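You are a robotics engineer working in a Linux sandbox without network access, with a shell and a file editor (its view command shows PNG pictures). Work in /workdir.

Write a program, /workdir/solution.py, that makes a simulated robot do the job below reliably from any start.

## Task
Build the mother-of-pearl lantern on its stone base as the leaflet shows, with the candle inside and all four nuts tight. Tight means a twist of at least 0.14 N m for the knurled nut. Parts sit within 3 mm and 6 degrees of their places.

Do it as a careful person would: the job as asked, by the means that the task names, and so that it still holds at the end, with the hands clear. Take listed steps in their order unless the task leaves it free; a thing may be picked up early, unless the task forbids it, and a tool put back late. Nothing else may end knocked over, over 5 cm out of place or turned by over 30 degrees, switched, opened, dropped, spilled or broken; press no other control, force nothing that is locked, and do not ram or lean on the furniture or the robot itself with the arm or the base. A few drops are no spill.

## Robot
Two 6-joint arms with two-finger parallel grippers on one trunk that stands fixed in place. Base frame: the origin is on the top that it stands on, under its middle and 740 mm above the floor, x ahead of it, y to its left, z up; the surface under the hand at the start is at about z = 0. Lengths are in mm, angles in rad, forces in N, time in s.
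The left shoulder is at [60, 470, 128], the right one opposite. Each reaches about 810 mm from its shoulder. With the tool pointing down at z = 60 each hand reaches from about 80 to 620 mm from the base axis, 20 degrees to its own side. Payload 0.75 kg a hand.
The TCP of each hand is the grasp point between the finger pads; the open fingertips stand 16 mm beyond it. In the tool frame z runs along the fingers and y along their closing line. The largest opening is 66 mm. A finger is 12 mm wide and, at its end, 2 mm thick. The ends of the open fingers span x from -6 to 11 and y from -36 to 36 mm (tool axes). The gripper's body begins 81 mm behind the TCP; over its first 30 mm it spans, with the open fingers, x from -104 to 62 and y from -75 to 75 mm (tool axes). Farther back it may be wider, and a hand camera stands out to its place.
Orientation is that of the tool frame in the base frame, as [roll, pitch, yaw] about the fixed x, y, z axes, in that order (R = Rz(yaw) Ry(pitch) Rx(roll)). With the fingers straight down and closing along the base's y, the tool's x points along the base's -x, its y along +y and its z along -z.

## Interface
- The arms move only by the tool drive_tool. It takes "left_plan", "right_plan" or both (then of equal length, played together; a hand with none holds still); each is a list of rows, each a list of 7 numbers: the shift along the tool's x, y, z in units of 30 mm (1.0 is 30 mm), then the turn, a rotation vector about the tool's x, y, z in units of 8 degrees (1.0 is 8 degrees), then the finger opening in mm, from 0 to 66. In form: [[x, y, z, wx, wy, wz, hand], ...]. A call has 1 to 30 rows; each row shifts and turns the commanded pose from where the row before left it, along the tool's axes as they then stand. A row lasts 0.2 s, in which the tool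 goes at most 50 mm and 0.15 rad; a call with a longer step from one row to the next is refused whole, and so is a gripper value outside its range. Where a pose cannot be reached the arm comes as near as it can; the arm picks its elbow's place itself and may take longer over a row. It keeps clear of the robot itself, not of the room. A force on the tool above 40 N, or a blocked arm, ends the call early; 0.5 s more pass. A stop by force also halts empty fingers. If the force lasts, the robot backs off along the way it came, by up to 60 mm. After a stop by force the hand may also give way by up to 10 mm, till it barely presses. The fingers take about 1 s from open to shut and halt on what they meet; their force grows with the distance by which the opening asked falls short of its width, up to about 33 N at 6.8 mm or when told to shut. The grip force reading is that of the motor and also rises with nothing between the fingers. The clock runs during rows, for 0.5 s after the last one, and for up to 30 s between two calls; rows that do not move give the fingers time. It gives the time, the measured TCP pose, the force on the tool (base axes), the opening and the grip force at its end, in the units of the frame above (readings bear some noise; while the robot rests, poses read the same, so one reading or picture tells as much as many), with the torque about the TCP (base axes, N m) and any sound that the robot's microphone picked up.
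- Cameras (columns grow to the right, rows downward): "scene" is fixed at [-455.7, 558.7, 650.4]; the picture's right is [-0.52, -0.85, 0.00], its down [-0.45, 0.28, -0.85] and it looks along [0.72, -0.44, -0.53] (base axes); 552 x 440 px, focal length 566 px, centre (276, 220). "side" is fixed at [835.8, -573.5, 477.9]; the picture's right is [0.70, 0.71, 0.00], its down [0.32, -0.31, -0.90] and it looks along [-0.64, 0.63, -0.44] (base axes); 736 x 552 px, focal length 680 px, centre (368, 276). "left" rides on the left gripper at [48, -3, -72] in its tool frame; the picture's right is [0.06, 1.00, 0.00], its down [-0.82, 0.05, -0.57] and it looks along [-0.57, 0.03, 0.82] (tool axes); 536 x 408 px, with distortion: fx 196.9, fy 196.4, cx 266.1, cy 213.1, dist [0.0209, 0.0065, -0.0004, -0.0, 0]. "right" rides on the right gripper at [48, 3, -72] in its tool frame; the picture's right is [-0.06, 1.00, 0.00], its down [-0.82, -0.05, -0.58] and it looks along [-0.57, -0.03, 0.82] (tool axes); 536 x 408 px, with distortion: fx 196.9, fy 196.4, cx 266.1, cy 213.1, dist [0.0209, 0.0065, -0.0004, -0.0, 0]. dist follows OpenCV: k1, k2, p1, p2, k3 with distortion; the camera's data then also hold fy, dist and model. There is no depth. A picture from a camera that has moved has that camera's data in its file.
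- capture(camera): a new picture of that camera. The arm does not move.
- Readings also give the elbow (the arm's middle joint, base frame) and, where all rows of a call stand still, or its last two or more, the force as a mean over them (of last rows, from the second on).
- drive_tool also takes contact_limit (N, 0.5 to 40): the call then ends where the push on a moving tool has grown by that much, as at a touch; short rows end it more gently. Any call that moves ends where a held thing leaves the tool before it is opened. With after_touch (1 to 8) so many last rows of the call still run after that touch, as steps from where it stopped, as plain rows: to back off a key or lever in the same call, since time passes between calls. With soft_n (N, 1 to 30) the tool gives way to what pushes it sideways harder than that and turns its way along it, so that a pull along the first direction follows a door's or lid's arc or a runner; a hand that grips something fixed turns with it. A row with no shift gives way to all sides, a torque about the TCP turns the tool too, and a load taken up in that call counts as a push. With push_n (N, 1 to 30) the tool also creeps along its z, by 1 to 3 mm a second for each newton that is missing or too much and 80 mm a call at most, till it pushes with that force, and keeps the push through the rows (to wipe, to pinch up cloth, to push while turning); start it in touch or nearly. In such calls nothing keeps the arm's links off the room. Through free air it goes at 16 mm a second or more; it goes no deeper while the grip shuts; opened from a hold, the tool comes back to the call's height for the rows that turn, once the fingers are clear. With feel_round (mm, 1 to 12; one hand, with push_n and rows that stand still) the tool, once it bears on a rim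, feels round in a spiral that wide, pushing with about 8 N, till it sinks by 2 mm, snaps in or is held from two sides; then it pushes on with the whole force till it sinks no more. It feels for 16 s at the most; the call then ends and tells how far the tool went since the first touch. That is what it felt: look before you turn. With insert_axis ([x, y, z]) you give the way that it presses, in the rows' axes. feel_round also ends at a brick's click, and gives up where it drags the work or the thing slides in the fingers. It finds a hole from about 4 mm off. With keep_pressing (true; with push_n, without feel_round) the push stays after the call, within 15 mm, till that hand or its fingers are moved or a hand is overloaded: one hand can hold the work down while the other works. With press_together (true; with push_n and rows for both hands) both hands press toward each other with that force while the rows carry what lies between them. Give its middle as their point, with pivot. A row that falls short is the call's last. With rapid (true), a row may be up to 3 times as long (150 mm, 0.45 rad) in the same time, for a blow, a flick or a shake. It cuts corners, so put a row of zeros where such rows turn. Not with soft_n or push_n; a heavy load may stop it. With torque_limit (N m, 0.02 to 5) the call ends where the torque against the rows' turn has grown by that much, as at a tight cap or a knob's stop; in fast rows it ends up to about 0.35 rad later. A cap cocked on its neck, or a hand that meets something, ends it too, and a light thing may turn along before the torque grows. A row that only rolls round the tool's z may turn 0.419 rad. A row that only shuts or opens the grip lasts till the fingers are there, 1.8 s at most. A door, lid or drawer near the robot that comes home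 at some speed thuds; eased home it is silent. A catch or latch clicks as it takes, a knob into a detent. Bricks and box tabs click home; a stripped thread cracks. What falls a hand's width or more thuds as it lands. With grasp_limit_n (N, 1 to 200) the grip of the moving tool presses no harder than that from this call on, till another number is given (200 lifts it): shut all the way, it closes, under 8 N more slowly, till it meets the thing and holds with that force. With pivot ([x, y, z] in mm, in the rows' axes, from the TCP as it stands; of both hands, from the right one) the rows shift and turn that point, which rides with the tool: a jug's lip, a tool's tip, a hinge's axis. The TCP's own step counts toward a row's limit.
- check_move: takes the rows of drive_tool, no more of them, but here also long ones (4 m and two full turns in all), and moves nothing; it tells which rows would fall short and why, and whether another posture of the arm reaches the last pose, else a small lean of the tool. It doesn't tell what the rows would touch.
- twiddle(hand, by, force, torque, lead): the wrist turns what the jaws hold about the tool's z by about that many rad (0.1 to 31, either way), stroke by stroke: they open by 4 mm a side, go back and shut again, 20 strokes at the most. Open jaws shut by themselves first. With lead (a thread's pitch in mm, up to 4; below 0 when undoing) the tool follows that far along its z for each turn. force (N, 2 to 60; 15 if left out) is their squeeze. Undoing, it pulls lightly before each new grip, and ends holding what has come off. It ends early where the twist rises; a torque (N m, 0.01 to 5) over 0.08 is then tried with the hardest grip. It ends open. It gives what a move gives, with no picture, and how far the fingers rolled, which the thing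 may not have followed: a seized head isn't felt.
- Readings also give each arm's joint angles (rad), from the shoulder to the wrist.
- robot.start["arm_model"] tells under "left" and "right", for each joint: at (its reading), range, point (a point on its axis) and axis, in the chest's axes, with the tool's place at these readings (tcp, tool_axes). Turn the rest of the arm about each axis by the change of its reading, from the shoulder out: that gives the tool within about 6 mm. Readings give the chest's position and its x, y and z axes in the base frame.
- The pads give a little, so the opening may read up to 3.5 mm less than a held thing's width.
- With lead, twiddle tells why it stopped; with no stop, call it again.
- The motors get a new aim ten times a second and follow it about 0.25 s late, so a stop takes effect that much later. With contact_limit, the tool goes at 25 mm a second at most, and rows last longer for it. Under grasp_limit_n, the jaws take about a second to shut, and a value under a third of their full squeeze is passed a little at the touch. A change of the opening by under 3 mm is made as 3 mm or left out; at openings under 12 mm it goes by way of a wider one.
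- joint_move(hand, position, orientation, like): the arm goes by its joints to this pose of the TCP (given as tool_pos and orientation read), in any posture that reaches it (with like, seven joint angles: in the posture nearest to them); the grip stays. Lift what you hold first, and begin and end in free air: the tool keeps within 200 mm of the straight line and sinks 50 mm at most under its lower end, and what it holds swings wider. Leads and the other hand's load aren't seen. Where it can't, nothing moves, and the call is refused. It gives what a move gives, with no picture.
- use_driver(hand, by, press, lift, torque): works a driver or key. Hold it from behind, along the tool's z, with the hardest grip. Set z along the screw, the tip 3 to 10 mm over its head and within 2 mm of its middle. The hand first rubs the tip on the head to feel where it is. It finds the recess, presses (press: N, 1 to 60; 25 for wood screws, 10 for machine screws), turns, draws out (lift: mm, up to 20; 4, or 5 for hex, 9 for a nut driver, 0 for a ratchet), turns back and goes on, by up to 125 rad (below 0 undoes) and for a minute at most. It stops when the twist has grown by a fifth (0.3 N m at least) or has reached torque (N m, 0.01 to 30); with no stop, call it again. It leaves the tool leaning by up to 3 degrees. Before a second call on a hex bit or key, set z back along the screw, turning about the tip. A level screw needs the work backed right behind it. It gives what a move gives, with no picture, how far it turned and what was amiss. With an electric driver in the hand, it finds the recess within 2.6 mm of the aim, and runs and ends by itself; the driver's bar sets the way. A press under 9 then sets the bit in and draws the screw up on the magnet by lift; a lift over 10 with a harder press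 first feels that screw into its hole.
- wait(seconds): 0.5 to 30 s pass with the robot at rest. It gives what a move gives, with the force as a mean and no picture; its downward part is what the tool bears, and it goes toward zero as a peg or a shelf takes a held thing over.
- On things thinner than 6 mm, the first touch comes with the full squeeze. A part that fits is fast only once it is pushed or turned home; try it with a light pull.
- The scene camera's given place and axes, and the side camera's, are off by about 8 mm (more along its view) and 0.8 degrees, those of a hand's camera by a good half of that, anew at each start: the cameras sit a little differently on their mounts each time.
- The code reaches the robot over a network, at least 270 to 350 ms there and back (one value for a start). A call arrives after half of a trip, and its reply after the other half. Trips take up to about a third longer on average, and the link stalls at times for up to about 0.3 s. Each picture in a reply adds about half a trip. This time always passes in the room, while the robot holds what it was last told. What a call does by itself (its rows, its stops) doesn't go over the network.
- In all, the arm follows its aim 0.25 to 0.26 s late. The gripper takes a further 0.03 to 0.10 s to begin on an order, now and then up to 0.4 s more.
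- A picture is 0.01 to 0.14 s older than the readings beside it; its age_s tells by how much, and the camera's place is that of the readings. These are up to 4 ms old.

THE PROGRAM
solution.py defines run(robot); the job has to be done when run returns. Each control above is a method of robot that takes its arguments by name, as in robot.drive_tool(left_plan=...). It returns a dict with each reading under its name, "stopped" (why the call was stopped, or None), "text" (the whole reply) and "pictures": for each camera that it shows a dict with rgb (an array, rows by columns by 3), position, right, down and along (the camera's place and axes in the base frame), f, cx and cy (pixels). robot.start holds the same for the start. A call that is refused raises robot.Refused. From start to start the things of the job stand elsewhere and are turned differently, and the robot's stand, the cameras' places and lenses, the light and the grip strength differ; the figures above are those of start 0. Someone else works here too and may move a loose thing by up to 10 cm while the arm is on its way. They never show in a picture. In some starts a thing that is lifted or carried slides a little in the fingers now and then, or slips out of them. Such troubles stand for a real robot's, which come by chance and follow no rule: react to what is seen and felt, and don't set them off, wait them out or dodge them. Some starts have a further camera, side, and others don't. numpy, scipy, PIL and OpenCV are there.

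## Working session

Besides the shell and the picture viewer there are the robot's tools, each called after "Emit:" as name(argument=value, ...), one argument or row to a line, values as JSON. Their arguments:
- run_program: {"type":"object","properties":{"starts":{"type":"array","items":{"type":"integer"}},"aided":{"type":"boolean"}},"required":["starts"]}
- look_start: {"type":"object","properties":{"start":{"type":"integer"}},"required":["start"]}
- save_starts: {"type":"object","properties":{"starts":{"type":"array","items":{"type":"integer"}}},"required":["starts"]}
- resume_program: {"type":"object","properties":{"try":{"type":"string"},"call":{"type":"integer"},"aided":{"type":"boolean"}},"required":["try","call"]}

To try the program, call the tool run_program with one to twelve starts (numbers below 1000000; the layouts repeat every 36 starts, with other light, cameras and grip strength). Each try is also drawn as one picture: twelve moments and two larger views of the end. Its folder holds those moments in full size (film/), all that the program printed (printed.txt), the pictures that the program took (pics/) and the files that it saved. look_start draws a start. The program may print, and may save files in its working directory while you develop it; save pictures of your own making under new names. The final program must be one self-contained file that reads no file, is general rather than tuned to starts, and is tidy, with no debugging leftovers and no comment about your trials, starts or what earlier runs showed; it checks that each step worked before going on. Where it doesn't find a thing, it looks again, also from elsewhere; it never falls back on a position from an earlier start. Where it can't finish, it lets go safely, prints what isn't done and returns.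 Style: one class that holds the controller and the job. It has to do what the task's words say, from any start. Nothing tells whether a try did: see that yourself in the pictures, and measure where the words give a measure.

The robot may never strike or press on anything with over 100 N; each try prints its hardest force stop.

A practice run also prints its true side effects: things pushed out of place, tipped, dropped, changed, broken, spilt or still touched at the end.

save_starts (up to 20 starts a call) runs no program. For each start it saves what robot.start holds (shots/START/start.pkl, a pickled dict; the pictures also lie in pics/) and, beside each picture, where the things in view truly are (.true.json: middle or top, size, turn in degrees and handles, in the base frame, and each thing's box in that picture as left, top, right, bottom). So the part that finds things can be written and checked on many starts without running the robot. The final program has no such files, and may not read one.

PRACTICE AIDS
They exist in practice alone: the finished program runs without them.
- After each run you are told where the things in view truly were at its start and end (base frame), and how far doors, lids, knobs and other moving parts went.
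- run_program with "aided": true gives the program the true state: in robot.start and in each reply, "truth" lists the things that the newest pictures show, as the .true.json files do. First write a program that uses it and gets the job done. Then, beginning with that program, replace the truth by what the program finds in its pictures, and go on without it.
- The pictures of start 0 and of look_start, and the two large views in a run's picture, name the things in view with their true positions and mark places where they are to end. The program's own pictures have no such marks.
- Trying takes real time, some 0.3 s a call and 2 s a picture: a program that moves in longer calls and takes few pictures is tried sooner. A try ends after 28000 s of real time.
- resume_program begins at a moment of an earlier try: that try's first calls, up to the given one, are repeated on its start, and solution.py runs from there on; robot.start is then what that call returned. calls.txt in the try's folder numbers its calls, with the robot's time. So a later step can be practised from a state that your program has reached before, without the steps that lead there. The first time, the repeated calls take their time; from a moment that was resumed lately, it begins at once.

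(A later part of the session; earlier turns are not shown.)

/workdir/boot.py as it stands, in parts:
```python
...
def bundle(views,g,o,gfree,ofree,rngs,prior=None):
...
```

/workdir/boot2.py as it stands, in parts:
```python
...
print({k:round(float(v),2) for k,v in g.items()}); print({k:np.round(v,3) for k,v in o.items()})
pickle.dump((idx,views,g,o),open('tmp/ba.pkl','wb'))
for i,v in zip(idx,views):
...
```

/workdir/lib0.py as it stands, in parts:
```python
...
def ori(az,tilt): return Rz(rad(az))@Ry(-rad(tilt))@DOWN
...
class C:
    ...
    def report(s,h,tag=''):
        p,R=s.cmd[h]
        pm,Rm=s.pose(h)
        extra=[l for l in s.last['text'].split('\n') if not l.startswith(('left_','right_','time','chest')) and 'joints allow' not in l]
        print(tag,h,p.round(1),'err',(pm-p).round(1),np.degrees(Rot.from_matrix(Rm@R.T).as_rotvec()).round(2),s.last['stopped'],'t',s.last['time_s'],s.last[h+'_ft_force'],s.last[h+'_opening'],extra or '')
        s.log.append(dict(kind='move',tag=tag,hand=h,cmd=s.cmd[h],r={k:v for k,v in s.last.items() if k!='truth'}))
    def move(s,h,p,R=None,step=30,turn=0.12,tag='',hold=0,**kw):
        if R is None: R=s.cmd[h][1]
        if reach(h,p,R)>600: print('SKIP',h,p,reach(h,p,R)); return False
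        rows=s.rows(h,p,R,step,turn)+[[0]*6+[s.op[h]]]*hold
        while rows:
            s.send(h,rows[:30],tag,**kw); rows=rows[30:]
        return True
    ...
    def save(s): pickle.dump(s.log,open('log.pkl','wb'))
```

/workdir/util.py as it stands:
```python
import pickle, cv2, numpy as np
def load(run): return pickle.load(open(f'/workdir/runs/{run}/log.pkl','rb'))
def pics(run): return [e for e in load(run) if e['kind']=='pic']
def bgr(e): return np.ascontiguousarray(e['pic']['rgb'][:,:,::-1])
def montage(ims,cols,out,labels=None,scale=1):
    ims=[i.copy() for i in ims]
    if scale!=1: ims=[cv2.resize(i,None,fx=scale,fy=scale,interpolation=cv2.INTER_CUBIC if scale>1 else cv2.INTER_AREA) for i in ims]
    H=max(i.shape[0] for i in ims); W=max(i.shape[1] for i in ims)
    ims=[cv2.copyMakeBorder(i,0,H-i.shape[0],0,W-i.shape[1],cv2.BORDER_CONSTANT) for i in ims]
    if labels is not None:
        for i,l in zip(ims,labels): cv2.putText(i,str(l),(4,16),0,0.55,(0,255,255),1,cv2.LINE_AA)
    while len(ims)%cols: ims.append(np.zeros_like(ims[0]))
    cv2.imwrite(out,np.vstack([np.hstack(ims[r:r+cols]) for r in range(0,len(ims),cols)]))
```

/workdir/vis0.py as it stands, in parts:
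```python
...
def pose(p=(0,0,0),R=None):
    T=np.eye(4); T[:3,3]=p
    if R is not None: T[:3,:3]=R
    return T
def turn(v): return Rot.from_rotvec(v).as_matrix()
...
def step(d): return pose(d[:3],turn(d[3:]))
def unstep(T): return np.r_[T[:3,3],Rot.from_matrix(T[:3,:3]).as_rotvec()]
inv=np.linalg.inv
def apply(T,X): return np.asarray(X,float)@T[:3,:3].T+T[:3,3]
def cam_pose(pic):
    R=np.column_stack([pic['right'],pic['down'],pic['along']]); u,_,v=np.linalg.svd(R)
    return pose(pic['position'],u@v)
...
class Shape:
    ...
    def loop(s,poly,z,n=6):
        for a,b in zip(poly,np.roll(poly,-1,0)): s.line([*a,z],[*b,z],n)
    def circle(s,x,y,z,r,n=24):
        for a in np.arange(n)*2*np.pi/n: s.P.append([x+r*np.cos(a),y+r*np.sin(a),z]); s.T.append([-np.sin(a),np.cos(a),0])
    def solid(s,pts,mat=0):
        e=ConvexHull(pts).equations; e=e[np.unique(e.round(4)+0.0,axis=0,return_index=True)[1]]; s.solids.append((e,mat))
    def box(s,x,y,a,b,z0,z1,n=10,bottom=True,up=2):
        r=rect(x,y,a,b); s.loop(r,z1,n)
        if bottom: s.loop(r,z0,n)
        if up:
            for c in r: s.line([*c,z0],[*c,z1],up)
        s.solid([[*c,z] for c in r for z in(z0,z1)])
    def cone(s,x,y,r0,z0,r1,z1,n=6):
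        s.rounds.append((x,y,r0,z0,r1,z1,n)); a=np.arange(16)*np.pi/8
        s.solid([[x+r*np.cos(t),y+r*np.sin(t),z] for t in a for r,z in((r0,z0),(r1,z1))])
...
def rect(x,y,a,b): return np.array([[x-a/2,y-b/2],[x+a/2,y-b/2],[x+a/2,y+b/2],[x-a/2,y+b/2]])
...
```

View /workdir/tmp/a.jpg

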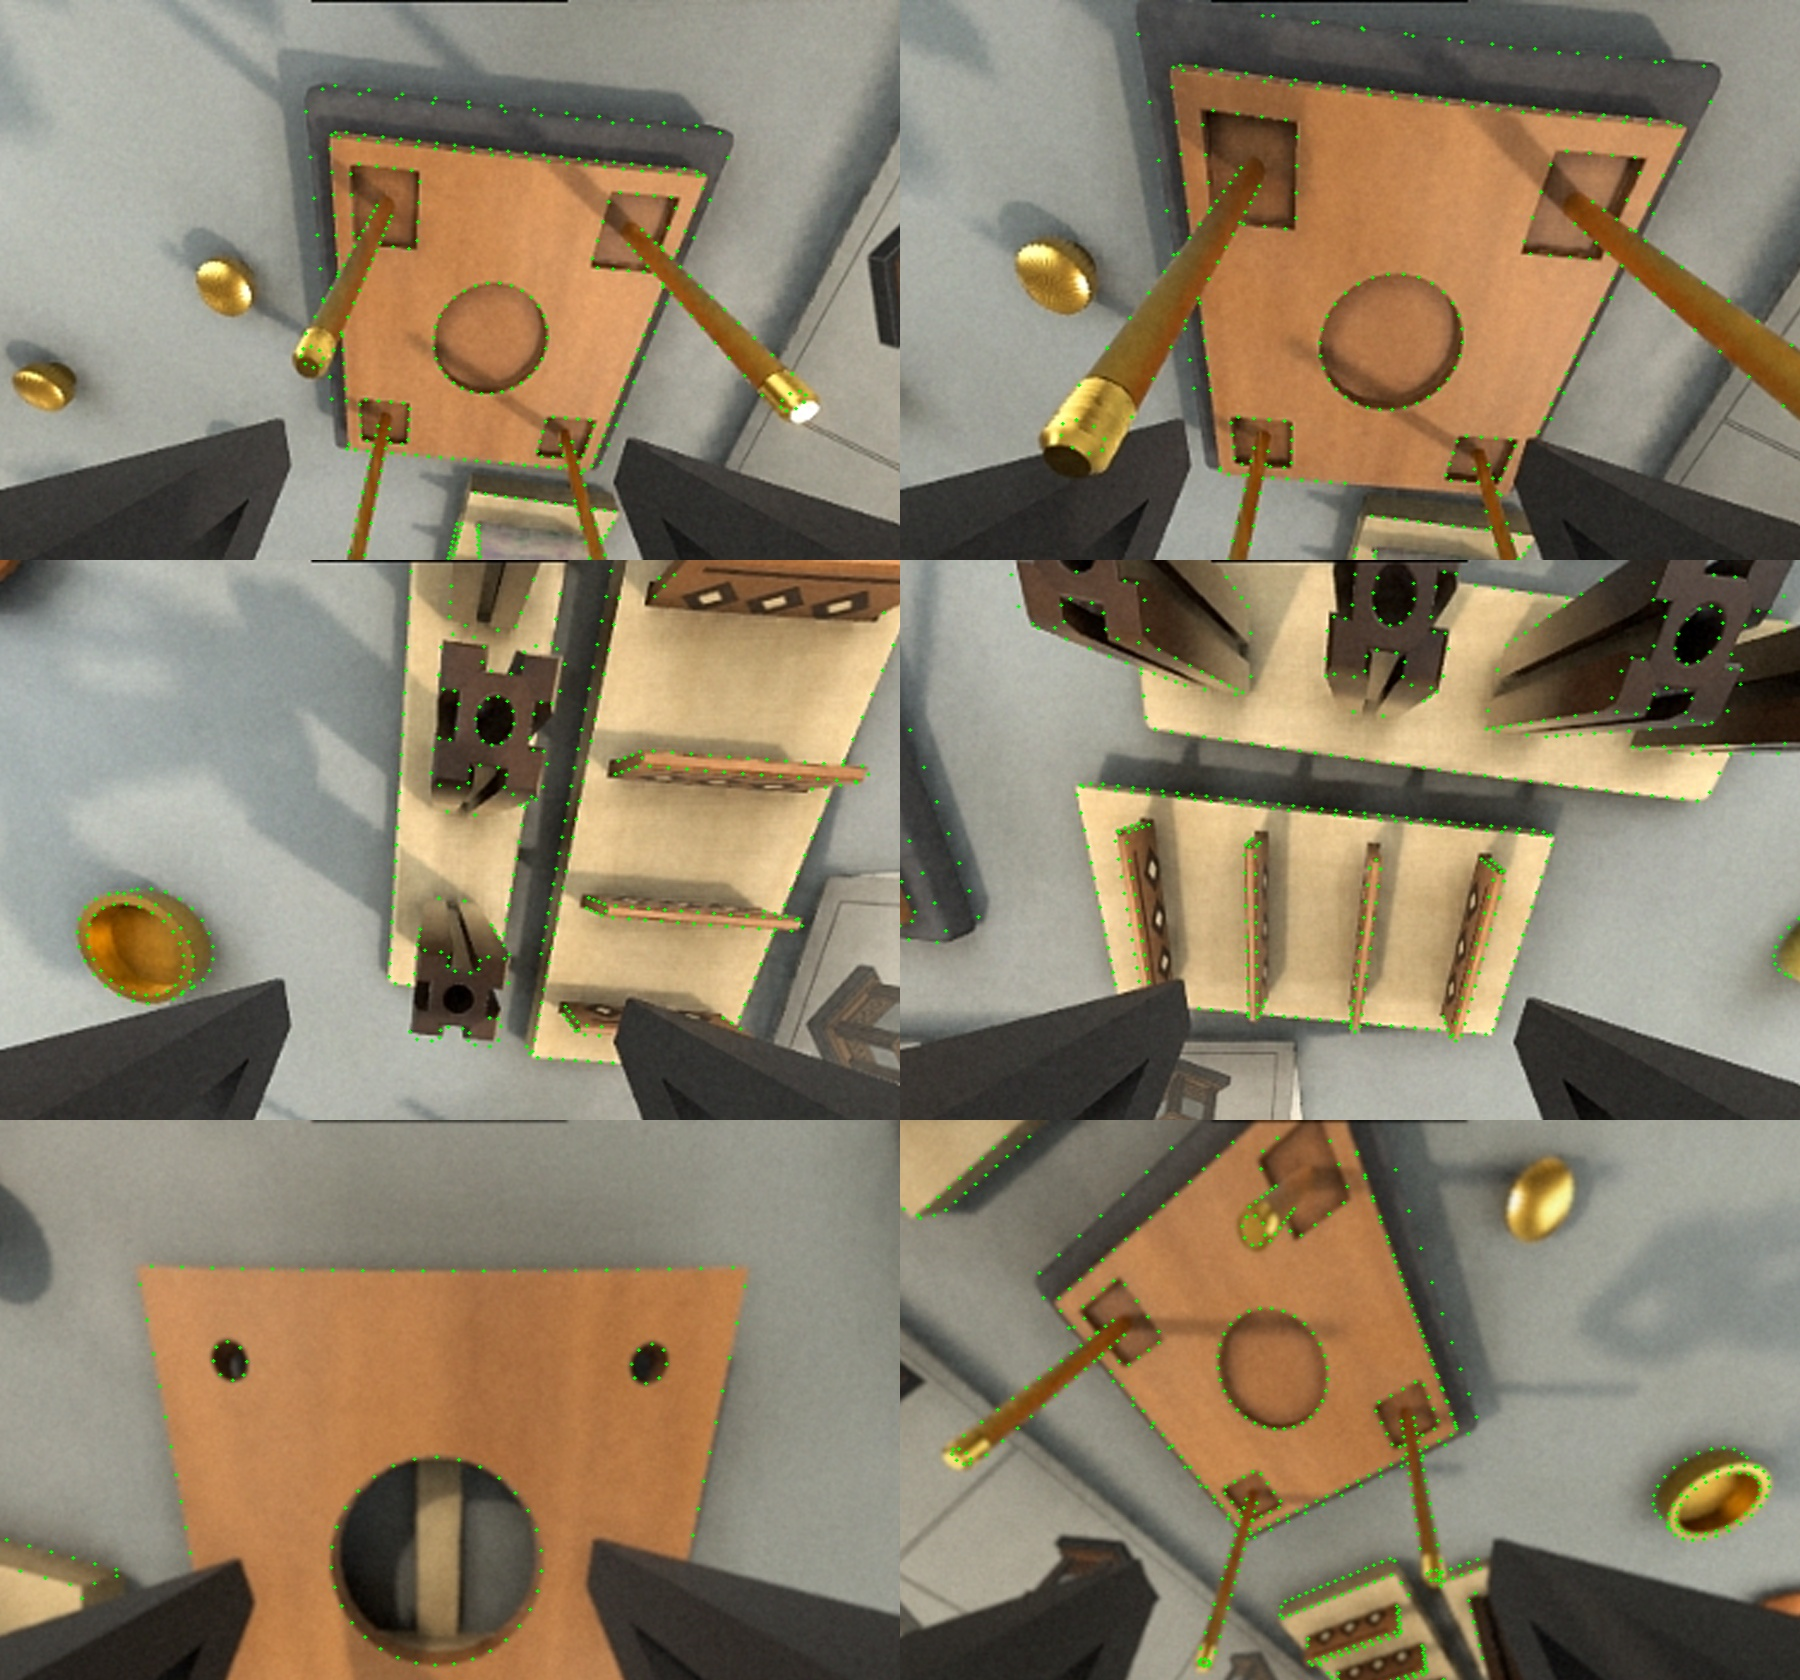

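```bash
cd /workdir; cat > boot3.py <<'EOF'
from boot import *
import geo0
idx,views,g,o=pickle.load(open('tmp/ba.pkl','rb'))
g.update(tip=154,rod=44,wood=124,wood_h=35,fr=44,pr_h=12)
def base(g):
    s=Shape(); s.solid([[*c,z] for c in rect(0,0,146,146) for z in (0,g['stone_h'])]); s.box(0,0,g['wood'],g['wood'],g['stone_h'],g['wood_h'],n=20)
    s.circle(0,0,g['wood_h'],g['rec'],32)
    for a in(-1,1):
        for b in(-1,1):
            x,y=a*g['rod'],b*g['rod']; s.loop(rect(x,y,g['sock'],g['sock']),g['wood_h'],4); s.cone(x,y,g['rod_r'],g['wood_h'],g['rod_r'],g['tip']-10,14); s.circle(x,y,g['tip'],g['tip_r'],12)
    return s
geo0.base=base; g['tip_r']=2
v=views[idx.index(8)]; v[1]=cam_pose(v[0])@step([-3,-0.5,1,*np.radians([1.2,0.3,-1.4])])
v=views[idx.index(51)]; v[1]=cam_pose(v[0])@step([3.8,-4,5.7,*np.radians([-1.2,1.7,-4.3])])
gfree='stone_h wood wood_h rod_r tip tip_r sock rec pr_l pr_w pr_h gw gd bore nr_l nr_w nr_h sr_l sr_w sr_h fh fb cup_in cowl_z'.split()
ofree=dict(base=[0,1,2],panelrack=[0,1,2],frame=[0,1,2],panerack=[0,1,2],postrack=[2],cup=[0,1],cowl=[0,1],candle=[0,1])
bundle(views,g,o,gfree,ofree,[4,4,3,3,3,2.5,2,2,2,2,2,2])
np.set_printoptions(suppress=True)
print({k:round(float(v),2) for k,v in g.items()}); print({k:np.round(v,3) for k,v in o.items()})
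pickle.dump((idx,views,g,o),open('tmp/ba2.pkl','wb'))
EOF
time python3 boot3.py | tail -3
cat > kin0.py <<'EOF'
from vis0 import *
from util import *
from scipy.optimize import least_squares
np.set_printoptions(suppress=True,linewidth=160)
def fk(m,q):
    T=np.eye(4); ax=[];pt=[]
    for j in (0,1,3,4,5,6):
        a=np.array(m['axis'][j]);a/=np.linalg.norm(a);p=np.array(m['point'][j])+[0,0,128]
        ax.append(T[:3,:3]@a);pt.append(apply(T,p))
        R=turn(a*(q[j]-m['at'][j])); T=T@pose(p-R@p,R)
    u,_,v=np.linalg.svd(np.array(m['tool_axes']).T)
    return T@pose(np.array(m['tcp'])+[0,0,128],u@v),np.array(ax),np.array(pt)
def tool(r,h): return pose(r[h+'_tool_pos'],Rot.from_euler('xyz',r[h+'_orientation']).as_matrix())
if __name__=='__main__':
  idx,views,g,o=pickle.load(open('tmp/ba2.pkl','rb')); P=pics('004_start0')
  M=pickle.load(open('shots/0/start.pkl','rb'))['arm_model']
  for h in('left','right'):
    D=[]
    for i,v in zip(idx,views):
        if P[i]['cam']!=h: continue
        r=P[i]['r']; q=np.array(r[h+'_joint angles']); T,ax,pt=fk(M[h],q); Tr=tool(r,h); X=inv(Tr)@cam_pose(v[0])
        D.append((i,q,Tr,X,v[1],ax,pt,v[2]))
        if len(D)<4: print(i,unstep(inv(T)@Tr).round(3),unstep(X).round(3))
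    def res(x,show=False):
        out=[]
        for i,q,Tr,X,Tc,ax,pt,sd in D:
            m=[(pt[2],1.0),((pt[2]+pt[4])/2,0.6),(pt[4],0.3),(Tr[:3,3]-110*Tr[:3,2],0.7)]
            tau=[sum(w*np.cross(c-pt[j],[0,0,-1])@ax[j] for c,w in m[k:])/1000 for j,k in((1,0),(2,1),(3,2),(4,3),(5,3))]
            dq=x[6:12]+np.r_[0,x[12:17]*tau]
            T=np.eye(4)
            for j in range(6): R=turn(ax[j]*dq[j]); T=T@pose(pt[j]-R@pt[j],R)
            Tp=step(x[17:23])@T@Tr@X@step(x[:6]); 
            e=np.r_[Tc[:3,3]-Tp[:3,3],Rot.from_matrix(Tc[:3,:3]@Tp[:3,:3].T).as_rotvec()]
            if show: print(i,e[:3].round(1),np.degrees(e[3:]).round(2),q.round(2),np.round(tau,2))
            out+=list(e/np.r_[np.hypot(sd[:3],.5),np.hypot(sd[3:],.003)])
        return np.r_[out,x[:3]/5,x[3:6]/.01,x[6:12]/.06,x[12:17]/.3,x[17:20]/1,x[20:23]/.002]
    s=least_squares(res,np.zeros(23),loss='soft_l1'); x=s.x; res(x,True)
    print(h,'he',x[:3].round(1),np.degrees(x[3:6]).round(2),'off',np.degrees(x[6:12]).round(2),'comp',np.degrees(x[12:17]).round(2),x[17:20].round(1),np.degrees(x[20:]).round(2))
EOF
python3 kin0.py
```

```text
2 0.182
{'stone': 144.42, 'stone_h': 24.36, 'wood': 123.89, 'wood_h': 35.8, 'rod': 44.0, 'rod_r': 2.8, 'tip': 153.31, 'sock': 23.26, 'rec': 23.74, 'sock_d': 5.0, 'rec_d': 5.0, 'pr_l': 219.4, 'pr_w': 49.63, 'pr_h': 9.61, 'gw': 7.21, 'gd': 4.03, 'bore': 3.59, 'nr_l': 190.16, 'nr_w': 92.15, 'nr_h': 17.42, 'sr_l': 189.53, 'sr_w': 91.98, 'sr_h': 17.99, 'fh': 25.71, 'fr': 44.0, 'fb': 3.55, 'cup_in': 19.12, 'nut_r': 11.0, 'nut_h': 19.0, 'nut_n': 8.0, 'nut_nr': 7.5, 'cowl_z': 10.3, 'tip_r': 2.02}
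{'base': array([326.531,  -0.74 ,  -0.014]), 'postrack': array([291.   , 278.   ,  -1.608]), 'panelrack': array([379.668, 233.741,   1.558]), 'panerack': array([ 368.469, -197.913,    1.49 ]), 'frame': array([ 224.564, -313.553,   -1.386]), 'cup': array([156.146, 178.309,   0.   ]), 'candle': array([372.809, 473.678,   0.   ]), 'cowl': array([118.682, 324.962,   0.   ])}
0 [-0.008 -0.057 -0.379  0.001 -0.001  0.   ] [ 47.     -3.421 -70.913  -0.488  -0.461   1.459]
5 [-0.289  0.161 -0.16   0.001 -0.002  0.001] [ 46.996  -3.61  -70.906  -0.489  -0.459   1.459]
6 [ 0.128 -0.15   0.183  0.001  0.001 -0.   ] [ 46.974  -2.916 -70.935  -0.489  -0.462   1.46 ]
0 [ 0.1 -0.2  0.5] [ 0.02 -0.02 -0.02] [0.91 0.35 0.   0.95 0.   1.86 0.91] [ 0.78  0.37 -0.   -0.    0.  ]
5 [0.1 0.1 0.5] [-0.01 -0.03 -0.  ] [0.91 0.35 0.   0.96 0.   1.85 0.91] [ 0.79  0.37  0.   -0.   -0.  ]
6 [-0.1 -0.4  0.2] [ 0.05 -0.06  0.05] [ 1.01  0.44  0.    0.98 -0.    1.7  -0.03] [ 0.86  0.39  0.    0.   -0.  ]
7 [ 0.2 -0.1 -0.2] [-0.03  0.05  0.04] [ 1.06  0.59  0.    0.84 -0.    1.7   0.  ] [0.95 0.39 0.   0.   0.  ]
8 [-0.1 -0.   0.2] [-0.03 -0.09  0.01] [ 1.08  0.59  0.    0.89 -0.    1.68  1.08] [ 0.95  0.39  0.   -0.   -0.  ]
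9 [-0.2 -0.5  0. ] [ 0.07 -0.04  0.02] [ 1.02  0.46  0.    1.13  0.08  1.43 -0.56] [ 0.88  0.4  -0.01  0.01  0.  ]
10 [-0.1 -0.1 -0.2] [ 0.08 -0.06 -0.03] [ 1.03  0.49  0.    1.22  0.08  1.27 -0.56] [ 0.9   0.4  -0.    0.01 -0.  ]
11 [-0.5 -0.3 -0.2] [ 0.06 -0.07 -0.05] [ 1.03  0.52  0.    1.32  0.09  1.13 -0.57] [ 0.91  0.39 -0.01  0.01 -0.  ]
12 [-0.4 -0.4  0.1] [ 0.08 -0.03  0.05] [ 1.03  0.51  0.    0.99  0.09  1.52 -0.55] [ 0.91  0.4  -0.01  0.01 -0.  ]
13 [0.1 0.4 0.1] [-0.03  0.03  0.01] [ 0.93  0.1   0.    1.57 -0.1   1.62 -0.64] [ 0.61  0.38  0.01 -0.01 -0.  ]
14 [ 0.   0.5 -0.1] [-0.06  0.03  0.  ] [ 0.93  0.1   0.    1.71 -0.1   1.45 -0.62] [ 0.61  0.37  0.01 -0.01 -0.  ]
15 [0.1 0.  0.1] [-0.02 -0.05  0.04] [ 0.93  0.11  0.    1.77 -0.25  1.59 -0.61] [ 0.59  0.35  0.02 -0.02 -0.  ]
16 [ 0.   0.3 -0.4] [-0.    0.04  0.  ] [ 0.77 -0.08  0.    1.97 -0.    1.25 -0.81] [ 0.46  0.37  0.   -0.   -0.  ]
17 [0.1 0.2 0.1] [-0.03 -0.01 -0.06] [0.64 0.07 0.   1.83 0.26 1.58 0.59] [ 0.56  0.35 -0.01 -0.02 -0.  ]
18 [0.1 0.2 0.2] [-0.    0.14  0.01] [ 1.04 -0.28  0.    2.2  -0.25  1.11  1.14] [ 0.31  0.37  0.01  0.01 -0.  ]
19 [-0. -0. -0.] [ 0.04 -0.   -0.03] [0.63 0.05 0.   1.73 0.01 1.35 0.63] [ 0.57  0.38 -0.    0.    0.  ]
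20 [0.2 0.2 0.2] [ 0.01  0.03 -0.03] [ 0.59  0.13  0.    1.63  0.01  1.38 -0.98] [ 0.64  0.38 -0.    0.    0.  ]
21 [ 0.2  0.3 -0.5] [-0.12 -0.02 -0.03] [ 0.47  0.15  0.    1.87  0.01  1.11 -1.1 ] [ 0.62  0.35 -0.    0.   -0.  ]
22 [-0.2  0.1 -0.2] [-0.12 -0.3  -0.02] [ 0.17  0.13  0.    2.06  0.54  0.96 -1.72] [ 0.57  0.32 -0.02 -0.01 -0.  ]
25 [0.6 0.1 0.1] [ 0.04  0.19 -0.01] [ 1.   -0.34  0.    2.01 -0.    1.46 -0.21] [0.28 0.39 0.   0.   0.  ]
26 [-0.3  0.3 -0.6] [-0.25  0.02  0.09] [ 1.25 -0.08  0.    2.09 -0.    1.11  0.04] [ 0.44  0.35  0.    0.   -0.  ]
29 [ 0.6 -0.1  0.3] [-0.01  0.15  0.05] [ 1.22 -0.14  0.    2.08 -0.01  1.55 -0.  ] [ 0.39  0.34  0.   -0.02 -0.  ]
31 [0.1 0.1 0. ] [0.05 0.05 0.02] [ 1.17 -0.04  0.    1.71 -0.01  1.46 -0.06] [0.51 0.39 0.   0.   0.  ]
32 [ 0.1 -0.5 -0.5] [-0.02  0.    0.03] [ 1.34  0.4   0.    1.44 -0.01  1.3  -0.06] [ 0.82  0.38  0.   -0.   -0.  ]
left he [-3.3 -1.5  3. ] [0.37 0.19 0.15] off [ 0.27 -0.11  0.23  1.09  0.26  0.87] comp [ 0.14 -1.44 -0.67 -0.41  0.07] [0.9 4.2 0.6] [-0.13  0.11 -0.07]
33 [-0.249  0.129  0.24  -0.001 -0.     0.001] [ 47.434   3.425 -72.403  -0.468  -0.496   1.574]
38 [-0.018 -0.148 -0.534 -0.001 -0.002 -0.001] [ 47.228   3.721 -72.205  -0.468  -0.496   1.575]
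39 [-0.568  0.122 -0.16  -0.    -0.001 -0.001] [ 47.382   3.563 -72.285  -0.47   -0.496   1.575]
33 [-0.5  1.1  0.5] [-0.21 -0.03 -0.07] [ 0.63 -0.42  0.    1.94  0.01  1.61  0.1 ] [ 0.21  0.39 -0.    0.    0.  ]
38 [-1.2  0.9  0.2] [-0.18 -0.14 -0.07] [ 0.63 -0.42  0.    1.94  0.    1.61  0.1 ] [ 0.22  0.39 -0.    0.    0.  ]
39 [-0.5  0.1  0. ] [-0.03 -0.   -0.04] [ 0.72 -0.4   0.    2.22  0.    1.31  0.19] [ 0.21  0.38 -0.    0.    0.  ]
40 [-0.6  0.2 -0.1] [ 0.04 -0.06  0.05] [ 0.73 -0.3   0.    2.38  0.01  1.04  0.2 ] [ 0.26  0.34 -0.    0.    0.  ]
41 [ 0.1  0.7 -0.2] [ 0.04  0.01 -0.01] [ 0.9  -0.14  0.    2.34 -0.22  1.11 -0.72] [ 0.35  0.3   0.01 -0.01  0.  ]
42 [1.2 0.2 0.4] [-0.26  0.37  0.01] [0.58 0.05 0.   1.76 0.01 1.32 0.56] [ 0.58  0.38 -0.    0.   -0.  ]
43 [-0.2 -1.4 -0.2] [0.34 0.06 0.  ] [0.58 0.12 0.   1.87 0.01 1.13 0.57] [ 0.61  0.36 -0.    0.   -0.  ]
44 [ 0.3  0.9 -0.1] [-0.4   0.15  0.13] [ 0.55  0.12  0.    1.89  0.01  1.13 -0.85] [ 0.6   0.35 -0.   -0.   -0.  ]
46 [-0.4  0.1 -0.2] [-0.15 -0.02  0.07] [ 0.41 -0.05  0.    1.85  0.02  1.33 -0.64] [ 0.5   0.38 -0.    0.    0.  ]
47 [ 0.2  0.2 -0.2] [0.19 0.08 0.03] [ 1.22  0.19  0.    1.58 -0.    1.36  0.17] [ 0.68  0.38 -0.    0.   -0.  ]
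51 [-0.  -0.3 -0.1] [ 0.18 -0.01  0.04] [ 1.11  0.12  0.    1.65 -0.03  1.02  0.07] [0.65 0.4  0.   0.02 0.  ]
52 [ 0.1 -0.9 -0. ] [ 0.2  -0.02 -0.07] [ 1.11  0.49  0.    0.97 -0.02  1.51  0.06] [0.9  0.4  0.   0.01 0.  ]
right he [ 4.2 -1.   3.8] [0.21 0.35 0.08] off [ 0.19 -0.4   0.42 -1.59 -0.89 -3.62] comp [ 0.29 -0.39  3.98 -4.52  0.  ] [-8.4  3.6 -2.3] [ 0.02  0.04 -0.16]
real	0m57.152s
user	1m20.833s
sys	0m1.418s
```

```bash
cd /workdir; cat > exp.py <<'EOF'
def run(robot):
    c=C(robot); h='left'
    c.move('right',[250,-330,240],ori(30,0))
    p=np.array([300,40,200.]); R=ori(-90,10)
    c.move(h,p,R,tag='go')
    for i in range(8):
        c.last=robot.wait(seconds=0.5); c.report(h,'wait')
    for ax in range(3):
        for d in [1]*6+[-1]*8:
            p=p+np.eye(3)[ax]*d; c.move(h,p,R,tag='step%d'%ax)
    for tgt in ([300,40,220],[300,40,190],[330,10,190],[300,60,220]):
        tgt=np.array(tgt,float); p=tgt.copy(); c.move(h,p,R,tag='go')
        for i in range(6):
            p=p+(tgt-c.pose(h)[0]); c.move(h,p,R,tag='fix'); print('   ->',(c.pose(h)[0]-tgt).round(1))
    c.move(h,[300,40,260],R,tag='up')
    for i in range(12): c.move(h,[300,40,255-5*i],R,step=2.5,tag='down')
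    c.move(h,[300,40,260],R,tag='up',hold=10)
    c.move(h,[300,40,200],R,tag='dn',hold=10)
    c.last=robot.wait(seconds=3); c.report(h,'wait')
    c.last=robot.wait(seconds=10); c.report(h,'wait')
    c.save()
EOF
cat lib0.py exp.py > solution.py
```

```text
(no output)
```

Emit:
run_program(
  starts=[0],
)

```text
start 0: the program ran to its end; ended at 126 s after 97 calls; force stops 0; side effects: none; picture: runs/005_start0/film.png
truly, at the start (base frame, mm): candle cup middle [158.0, 177.0, 10.0], turned -43.0 degrees; pillar candle middle [370.0, 475.0, 20.0], turned -20.0 degrees; corner post middle [293.0, 359.0, 64.0], turned -91.0 degrees; corner post middle [292.0, 305.0, 64.0], turned -91.0 degrees; corner post middle [290.0, 251.0, 64.0], turned -91.0 degrees; corner post middle [289.0, 197.0, 64.0], turned -91.0 degrees; carved panel middle [380.0, 304.0, 25.0], turned 0.0 degrees; carved panel middle [380.0, 258.0, 25.0], turned 0.0 degrees; carved panel middle [380.0, 212.0, 25.0], turned 0.0 degrees; carved panel middle [380.0, 166.0, 25.0], turned 0.0 degrees; shell pane middle [379.0, -128.0, 34.0], turned -4.0 degrees; shell pane middle [376.0, -174.0, 34.0], turned -4.0 degrees; shell pane middle [373.0, -220.0, 34.0], turned -4.0 degrees; shell pane middle [370.0, -266.0, 34.0], turned -4.0 degrees; top frame middle [232.0, -315.0, 19.0], turned -79.0 degrees; copper cowl middle [118.0, 323.0, 26.0], turned 162.0 degrees
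truly, at the end (base frame, mm): candle cup middle [158.0, 177.0, 10.0], turned -43.0 degrees; pillar candle middle [370.0, 475.0, 20.0], turned -20.0 degrees; corner post middle [293.0, 359.0, 64.0], turned -91.0 degrees; corner post middle [292.0, 305.0, 64.0], turned -91.0 degrees; corner post middle [290.0, 251.0, 64.0], turned -91.0 degrees; corner post middle [289.0, 197.0, 64.0], turned -91.0 degrees; carved panel middle [380.0, 304.0, 25.0], turned 0.0 degrees; carved panel middle [380.0, 258.0, 25.0], turned 0.0 degrees; carved panel middle [380.0, 212.0, 25.0], turned 0.0 degrees; carved panel middle [380.0, 166.0, 25.0], turned 0.0 degrees; shell pane middle [379.0, -128.0, 34.0], turned -4.0 degrees; shell pane middle [376.0, -174.0, 34.0], turned -4.0 degrees; shell pane middle [373.0, -220.0, 34.0], turned -4.0 degrees; shell pane middle [370.0, -266.0, 34.0], turned -4.0 degrees; top frame middle [232.0, -315.0, 19.0], turned -79.0 degrees; copper cowl middle [118.0, 323.0, 26.0], turned 162.0 degrees
fix left [298.6  62.9 229.5] err [  0.3  -1.5 -15. ] [1.81 0.72 0.07] None t 83.8 [-0.9, -0.2, -8.5] 66.1 
   -> [-1.1  1.4 -5.5]
fix left [299.7  61.5 235. ] err [  0.2  -0.5 -10.2] [1.29 0.49 0.05] None t 84.9 [-2.9, 2.7, -8.3] 66.1 
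   -> [-0.1  1.   4.8]
fix left [299.8  60.5 230.2] err [ 1.1 -1.  -5.5] [0.83 0.2  0.03] None t 86.0 [9.0, -13.7, 5.7] 66.1 
   -> [ 0.9 -0.5  4.7]
fix left [298.9  61.  225.5] err [ 2.  -1.  -6.6] [1.   0.37 0.12] None t 87.0 [10.1, -15.8, 6.8] 66.1 
   -> [ 0.9  0.  -1.1]
fix left [298.   61.  226.6] err [ 2.8 -0.9 -7.8] [1.   0.37 0.12] None t 88.0 [10.4, -16.3, 6.8] 66.1 
   -> [ 0.8  0.1 -1.2]
fix left [297.2  60.9 227.8] err [ 3.  -1.1 -9.1] [1.   0.37 0.12] None t 89.0 [10.2, -14.0, 4.6] 66.1 
   -> [ 0.2 -0.2 -1.3]
up left [300.  40. 260.] err [-1.   2.9  2.8] [-0.31 -0.32 -0.05] None t 90.2 [-8.9, 16.6, -11.3] 66.1 
down left [300.  40. 255.] err [-0.6  1.6  4.9] [-0.43 -0.32  0.07] None t 91.5 [3.8, -5.7, 7.7] 66.1 
down left [300.  40. 250.] err [-0.2  0.7  2.6] [-0.2  -0.2   0.11] None t 92.7 [4.9, -6.2, 7.5] 66.1 
down left [300.  40. 245.] err [0.2 0.3 0.4] [-0.03  0.03  0.18] None t 93.9 [6.1, -9.9, 7.9] 66.1 
down left [300.  40. 240.] err [ 0.4 -0.4 -0.5] [0.09 0.03 0.18] None t 95.1 [5.6, -9.2, 7.8] 66.1 
down left [300.  40. 235.] err [ 0.5 -0.5 -2.1] [0.37 0.2  0.26] None t 96.3 [7.7, -12.3, 6.6] 66.1 
down left [300.  40. 230.] err [ 0.7 -1.1 -3.9] [0.49 0.2  0.21] None t 97.5 [7.2, -14.3, 7.0] 66.1 
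down left [300.  40. 225.] err [ 0.6 -1.2 -4.7] [0.6  0.32 0.24] None t 98.8 [8.4, -14.3, 7.4] 66.1 
down left [300.  40. 220.] err [ 0.4 -0.8 -7.2] [0.77 0.37 0.24] None t 100.0 [10.0, -15.0, 5.9] 66.1 
down left [300.  40. 215.] err [ 1.  -1.4 -6.6] [0.72 0.37 0.23] None t 101.2 [10.1, -13.5, 7.0] 66.1 
down left [300.  40. 210.] err [ 1.2 -1.9 -5. ] [0.6  0.32 0.24] None t 102.4 [7.8, -13.5, 6.8] 66.1 
down left [300.  40. 205.] err [ 1.3 -2.  -5.6] [0.72 0.32 0.24] None t 103.6 [9.1, -13.4, 6.2] 66.1 
down left [300.  40. 200.] err [ 1.3 -1.8 -5.8] [0.72 0.32 0.24] None t 104.8 [9.2, -13.4, 5.6] 66.1 
up left [300.  40. 260.] err [-1.1  1.3  2.9] [-0.31 -0.43 -0.14] None t 108.0 [-9.3, 15.2, -10.5] 66.1 
dn left [300.  40. 200.] err [ 1.1 -1.7 -9.7] [1.12 0.6  0.2 ] None t 111.3 [10.0, -16.2, 4.7] 66.1 
wait left [300.  40. 200.] err [ 0.9 -1.4 -9.3] [1.12 0.6  0.2 ] None t 115.1 [8.0, -12.9, 3.1] 66.1 
wait left [300.  40. 200.] err [ 0.7 -0.8 -7.7] [0.89 0.43 0.11] None t 125.9 [4.6, -7.4, 1.1] 66.1
```

```bash
cd /workdir; sed 's/ left//; s/None t//; s/66.1//' runs/005_start0/printed.txt
```

```text
 right [ 250. -330.  240.] err [ 2.   2.8 -0.5] [ 0.32 -0.15 -0.23]  2.3 [8.2, 8.5, 5.6]  
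go [300.  40. 200.] err [0.8 2.1 7.2] [-0.2  -0.6   0.52]  5.9 [-1.5, 1.8, 3.7]  
wait [300.  40. 200.] err [0.6 1.9 6.9] [-0.2  -0.49  0.38]  7.2 [-0.9, 2.4, 3.4]  
wait [300.  40. 200.] err [0.5 1.8 6.6] [-0.2  -0.49  0.38]  8.5 [-0.9, 2.3, 3.7]  
wait [300.  40. 200.] err [0.4 1.8 6.3] [-0.14 -0.49  0.38]  9.8 [-1.4, 1.7, 2.3]  
wait [300.  40. 200.] err [0.4 1.7 6.1] [-0.14 -0.49  0.38]  11.2 [-1.1, 2.7, 1.9]  
wait [300.  40. 200.] err [0.3 1.7 5.5] [-0.14 -0.49  0.38]  12.4 [-1.7, 2.8, 2.8]  
wait [300.  40. 200.] err [0.2 1.7 5.3] [-0.14 -0.43  0.37]  13.8 [-1.8, 3.5, 1.9]  
wait [300.  40. 200.] err [0.2 1.6 5.1] [-0.14 -0.43  0.37]  15.1 [-1.3, 3.2, 1.4]  
wait [300.  40. 200.] err [0.3 1.4 4.9] [-0.14 -0.43  0.37]  16.4 [-1.2, 2.9, 1.4]  
step0 [301.  40. 200.] err [-0.7  1.4  4.7] [-0.14 -0.43  0.26]  17.4 [-3.4, 4.4, 1.4]  
step0 [302.  40. 200.] err [-1.5  1.4  4.6] [-0.08 -0.37  0.08]  18.4 [-5.3, 7.5, 0.0]  
step0 [303.  40. 200.] err [-2.   1.6  3.3] [ 0.15 -0.43  0.14]  19.4 [-8.8, 13.5, -6.3]  
step0 [304.  40. 200.] err [-2.1  1.   3.4] [ 0.03 -0.43  0.14]  20.4 [-10.4, 16.2, -7.9]  
step0 [305.  40. 200.] err [-1.5  1.1  3.6] [ 0.03 -0.43  0.09]  21.5 [-10.0, 13.6, -7.5]  
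step0 [306.  40. 200.] err [-1.7  1.3  3.2] [ 0.03 -0.43  0.09]  22.5 [-10.2, 15.5, -7.0]  
step0 [305.  40. 200.] err [-0.6  1.2  3.2] [ 0.03 -0.43  0.09]  23.5 [-3.6, 5.3, -1.8]  
step0 [304.  40. 200.] err [0.4 1.2 3.1] [ 0.03 -0.43  0.09]  24.5 [-0.5, 1.6, 1.1]  
step0 [303.  40. 200.] err [1.1 1.1 3. ] [ 0.03 -0.43  0.09]  25.5 [2.4, -2.6, 2.6]  
step0 [302.  40. 200.] err [2.  1.  2.8] [ 0.03 -0.43  0.09]  26.6 [1.5, -1.1, 3.3]  
step0 [301.  40. 200.] err [2.2 0.5 2.5] [ 0.15 -0.32  0.07]  27.6 [5.2, -6.1, 5.1]  
step0 [300.  40. 200.] err [2.  0.2 1.5] [ 0.2  -0.2   0.05]  28.6 [5.6, -7.2, 4.3]  
step0 [299.  40. 200.] err [1.8 0.3 0. ] [ 0.37 -0.09  0.08]  29.6 [5.7, -7.4, 4.8]  
step0 [298.  40. 200.] err [ 2.1  0.5 -1.6] [ 0.49 -0.03  0.07]  30.6 [7.1, -10.4, 6.2]  
step1 [298.  41. 200.] err [ 1.9 -0.1 -2.5] [0.6  0.09 0.05]  31.6 [8.9, -11.8, 6.0]  
step1 [298.  42. 200.] err [ 0.9 -0.3 -4.7] [0.89 0.2  0.09]  32.6 [8.8, -13.3, 6.1]  
step1 [298.  43. 200.] err [ 0.6 -0.8 -6. ] [1.   0.32 0.13]  33.7 [10.3, -15.5, 5.5]  
step1 [298.  44. 200.] err [ 0.4 -1.6 -7.1] [1.12 0.32 0.13]  34.7 [8.6, -15.6, 5.4]  
step1 [298.  45. 200.] err [ 0.3 -2.2 -8.1] [1.18 0.37 0.12]  35.7 [8.5, -17.1, 5.0]  
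step1 [298.  46. 200.] err [ -0.2  -2.  -10.6] [1.4  0.6  0.09]  36.7 [8.8, -17.6, 4.7]  
step1 [298.  45. 200.] err [ -0.1  -0.8 -10.4] [1.4  0.49 0.1 ]  37.7 [3.3, -5.3, -3.1]  
step1 [298.  44. 200.] err [  0.    0.2 -10.1] [1.29 0.49 0.1 ]  38.8 [2.8, -4.5, -2.2]  
step1 [298.  43. 200.] err [ 0.4  0.7 -8.8] [1.18 0.43 0.11]  39.8 [-3.2, 5.2, -8.4]  
step1 [298.  42. 200.] err [ 0.4  1.4 -8.3] [1.12 0.43 0.11]  40.8 [-2.9, 5.8, -5.9]  
step1 [298.  41. 200.] err [ 0.8  1.4 -6.2] [0.78 0.2  0.03]  41.8 [-4.7, 8.6, -6.8]  
step1 [298.  40. 200.] err [ 1.   1.9 -4.2] [0.72 0.09 0.05]  42.8 [-5.9, 10.8, -7.8]  
step1 [298.  39. 200.] err [ 0.9  1.7 -1.8] [0.37 0.02 0.18]  43.9 [-6.8, 11.7, -7.9]  
step1 [298.  38. 200.] err [ 0.   1.8 -1.3] [0.37 0.02 0.18]  44.9 [-7.0, 13.0, -7.1]  
step2 [298.  38. 201.] err [ 0.   1.5 -0.5] [ 0.32 -0.09  0.14]  45.9 [-6.7, 13.5, -8.4]  
step2 [298.  38. 202.] err [-0.3  1.9 -1.2] [ 0.43 -0.02  0.13]  46.9 [-7.3, 11.5, -8.1]  
step2 [298.  38. 203.] err [-0.2  1.3 -0.6] [ 0.2  -0.09  0.14]  47.9 [-7.9, 13.2, -6.7]  
step2 [298.  38. 204.] err [-0.1  1.1 -0.1] [ 0.2  -0.09  0.14]  49.0 [-7.8, 12.9, -7.4]  
step2 [298.  38. 205.] err [0.  1.3 0.2] [ 0.2  -0.09  0.14]  50.0 [-8.2, 13.0, -8.1]  
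step2 [298.  38. 206.] err [-0.1  1.1  0.6] [ 0.2  -0.09  0.03]  51.0 [-7.6, 14.0, -8.2]  
step2 [298.  38. 205.] err [-0.1  1.   1.8] [ 0.09 -0.2   0.05]  52.0 [-6.5, 11.1, -6.1]  
step2 [298.  38. 204.] err [0.  0.9 2.9] [ 0.09 -0.2   0.05]  53.0 [-1.6, 2.2, 2.3]  
step2 [298.  38. 203.] err [0.4 0.4 3. ] [-0.03 -0.32  0.07]  54.2 [3.0, -2.3, 4.6]  
step2 [298.  38. 202.] err [0.5 0.2 3.9] [-0.08 -0.32  0.07]  55.3 [3.2, -3.5, 6.1]  
step2 [298.  38. 201.] err [0.4 0.2 4.6] [-0.03 -0.32  0.07]  56.3 [1.9, -3.0, 4.9]  
step2 [298.  38. 200.] err [0.3 0.3 4.1] [-0.03 -0.32  0.18]  57.3 [4.0, -6.2, 6.4]  
step2 [298.  38. 199.] err [0.5 0.3 3.3] [-0.03 -0.2   0.16]  58.3 [3.5, -6.7, 6.7]  
step2 [298.  38. 198.] err [0.8 0.2 3.6] [-0.03 -0.2   0.16]  59.3 [3.1, -6.1, 5.4]  
go [300.  40. 220.] err [-2.2  0.6 -2.6] [ 0.43  0.03 -0.11]  60.4 [-7.6, 11.6, -7.9]  
fix [302.2  39.4 222.6] err [-2.7  1.1  2.7] [-0.08 -0.32  0.07]  61.4 [-10.2, 15.6, -8.8]  
   -> [-0.5  0.5  5.3]
fix [302.7  38.9 217.3] err [-1.4  0.6  8.3] [-0.37 -0.6   0.12]  62.4 [0.9, -2.3, 7.1]  
   -> [ 1.3 -0.5  5.6]
fix [301.4  39.4 211.7] err [0.1 0.  5.3] [-0.2  -0.37  0.25]  63.6 [2.7, -4.9, 6.3]  
   -> [ 1.5 -0.6 -3. ]
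fix [299.9  40.  214.7] err [ 1.6 -0.4  1.6] [-0.2  -0.37  0.25]  64.6 [2.0, -2.8, 1.8]  
   -> [ 1.5 -0.4 -3.7]
fix [298.4  40.4 218.4] err [ 1.   0.8 -2.5] [0.37 0.02 0.06]  65.6 [-2.6, 4.8, -3.3]  
   -> [-0.6  1.2 -4.1]
fix [299.   39.2 222.5] err [ 0.1  1.9 -1.5] [ 0.32 -0.09  0.08]  66.7 [-7.2, 12.4, -8.8]  
   -> [-0.9  1.1  1. ]
go [300.  40. 190.] err [0.2 0.  0.9] [ 0.32 -0.09  0.08]  67.9 [4.6, -9.6, 4.9]  
fix [299.8  40.  189.1] err [ 0.5 -0.2  0.4] [ 0.32 -0.09  0.08]  68.9 [4.9, -8.8, 6.4]  
   -> [ 0.3 -0.2 -0.5]
fix [299.5  40.2 189.6] err [ 0.4  0.4 -1. ] [ 0.49 -0.02  0.19]  69.9 [4.8, -9.0, 6.4]  
   -> [-0.1  0.6 -1.4]
fix [299.6  39.6 191. ] err [ 0.2  1.1 -2.5] [ 0.49 -0.02  0.19]  70.9 [-0.2, 1.8, -0.8]  
   -> [-0.2  0.7 -1.5]
fix [299.8  38.9 192.5] err [ 0.   1.7 -2.4] [0.49 0.02 0.12]  71.9 [-6.3, 11.5, -7.4]  
   -> [-0.2  0.6  0.1]
fix [300.   38.3 192.4] err [ 0.   2.  -1.9] [ 0.37 -0.09  0.14]  72.9 [-6.0, 11.0, -7.2]  
   -> [0.  0.3 0.5]
fix [300.   38.  191.9] err [ 0.1  2.1 -1.1] [ 0.37 -0.09  0.14]  74.0 [-6.2, 11.1, -6.0]  
   -> [0.1 0.1 0.8]
go [330.  10. 190.] err [-1.7  2.4  3.4] [ 0.09 -0.37  0.19]  75.2 [-12.2, 18.1, -7.5]  
fix [331.7   7.6 186.6] err [-1.1  1.4  4.2] [ 0.03 -0.37  0.19]  76.2 [-11.8, 19.0, -8.7]  
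   -> [ 0.6 -1.   0.8]
fix [331.1   8.6 185.8] err [-0.2  0.1  4.7] [ 0.03 -0.37  0.19]  77.2 [3.0, -6.0, 5.5]  
   -> [ 0.9 -1.3  0.5]
fix [330.2   9.9 185.3] err [ 0.  -0.2 -0.3] [ 0.37 -0.09  0.14]  78.2 [5.0, -9.7, 6.4]  
   -> [ 0.2 -0.3 -5. ]
fix [330.   10.2 190.3] err [-0.5  0.6 -5.6] [0.72 0.09 0.11]  79.3 [-5.6, 8.6, -6.3]  
   -> [-0.5  0.8 -5.3]
fix [330.5   9.4 195.6] err [-0.7  1.3 -1.7] [ 0.49 -0.09  0.03]  80.3 [-10.0, 15.1, -7.9]  
   -> [-0.2  0.7  3.9]
fix [330.7   8.7 191.7] err [-0.7  1.8  2.6] [ 0.43 -0.09  0.03]  81.3 [-5.5, 7.5, -1.0]  
   -> [0.  0.5 4.3]
go [300.  60. 220.] err [ 1.4 -2.9 -9.5] [1.29 0.43 0.11]  82.7 [10.1, -16.7, 6.0]  
fix [298.6  62.9 229.5] err [  0.3  -1.5 -15. ] [1.81 0.72 0.07]  83.8 [-0.9, -0.2, -8.5]  
   -> [-1.1  1.4 -5.5]
fix [299.7  61.5 235. ] err [  0.2  -0.5 -10.2] [1.29 0.49 0.05]  84.9 [-2.9, 2.7, -8.3]  
   -> [-0.1  1.   4.8]
fix [299.8  60.5 230.2] err [ 1.1 -1.  -5.5] [0.83 0.2  0.03]  86.0 [9.0, -13.7, 5.7]  
   -> [ 0.9 -0.5  4.7]
fix [298.9  61.  225.5] err [ 2.  -1.  -6.6] [1.   0.37 0.12]  87.0 [10.1, -15.8, 6.8]  
   -> [ 0.9  0.  -1.1]
fix [298.   61.  226.6] err [ 2.8 -0.9 -7.8] [1.   0.37 0.12]  88.0 [10.4, -16.3, 6.8]  
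   -> [ 0.8  0.1 -1.2]
fix [297.2  60.9 227.8] err [ 3.  -1.1 -9.1] [1.   0.37 0.12]  89.0 [10.2, -14.0, 4.6]  
   -> [ 0.2 -0.2 -1.3]
up [300.  40. 260.] err [-1.   2.9  2.8] [-0.31 -0.32 -0.05]  90.2 [-8.9, 16.6, -11.3]  
down [300.  40. 255.] err [-0.6  1.6  4.9] [-0.43 -0.32  0.07]  91.5 [3.8, -5.7, 7.7]  
down [300.  40. 250.] err [-0.2  0.7  2.6] [-0.2  -0.2   0.11]  92.7 [4.9, -6.2, 7.5]  
down [300.  40. 245.] err [0.2 0.3 0.4] [-0.03  0.03  0.18]  93.9 [6.1, -9.9, 7.9]  
down [300.  40. 240.] err [ 0.4 -0.4 -0.5] [0.09 0.03 0.18]  95.1 [5.6, -9.2, 7.8]  
down [300.  40. 235.] err [ 0.5 -0.5 -2.1] [0.37 0.2  0.26]  96.3 [7.7, -12.3, 6.6]  
down [300.  40. 230.] err [ 0.7 -1.1 -3.9] [0.49 0.2  0.21]  97.5 [7.2, -14.3, 7.0]  
down [300.  40. 225.] err [ 0.6 -1.2 -4.7] [0.6  0.32 0.24]  98.8 [8.4, -14.3, 7.4]  
down [300.  40. 220.] err [ 0.4 -0.8 -7.2] [0.77 0.37 0.24]  100.0 [10.0, -15.0, 5.9]  
down [300.  40. 215.] err [ 1.  -1.4 -6.6] [0.72 0.37 0.23]  101.2 [10.1, -13.5, 7.0]  
down [300.  40. 210.] err [ 1.2 -1.9 -5. ] [0.6  0.32 0.24]  102.4 [7.8, -13.5, 6.8]  
down [300.  40. 205.] err [ 1.3 -2.  -5.6] [0.72 0.32 0.24]  103.6 [9.1, -13.4, 6.2]  
down [300.  40. 200.] err [ 1.3 -1.8 -5.8] [0.72 0.32 0.24]  104.8 [9.2, -13.4, 5.6]  
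up [300.  40. 260.] err [-1.1  1.3  2.9] [-0.31 -0.43 -0.14]  108.0 [-9.3, 15.2, -10.5]  
dn [300.  40. 200.] err [ 1.1 -1.7 -9.7] [1.12 0.6  0.2 ]  111.3 [10.0, -16.2, 4.7]  
wait [300.  40. 200.] err [ 0.9 -1.4 -9.3] [1.12 0.6  0.2 ]  115.1 [8.0, -12.9, 3.1]  
wait [300.  40. 200.] err [ 0.7 -0.8 -7.7] [0.89 0.43 0.11]  125.9 [4.6, -7.4, 1.1]  
```

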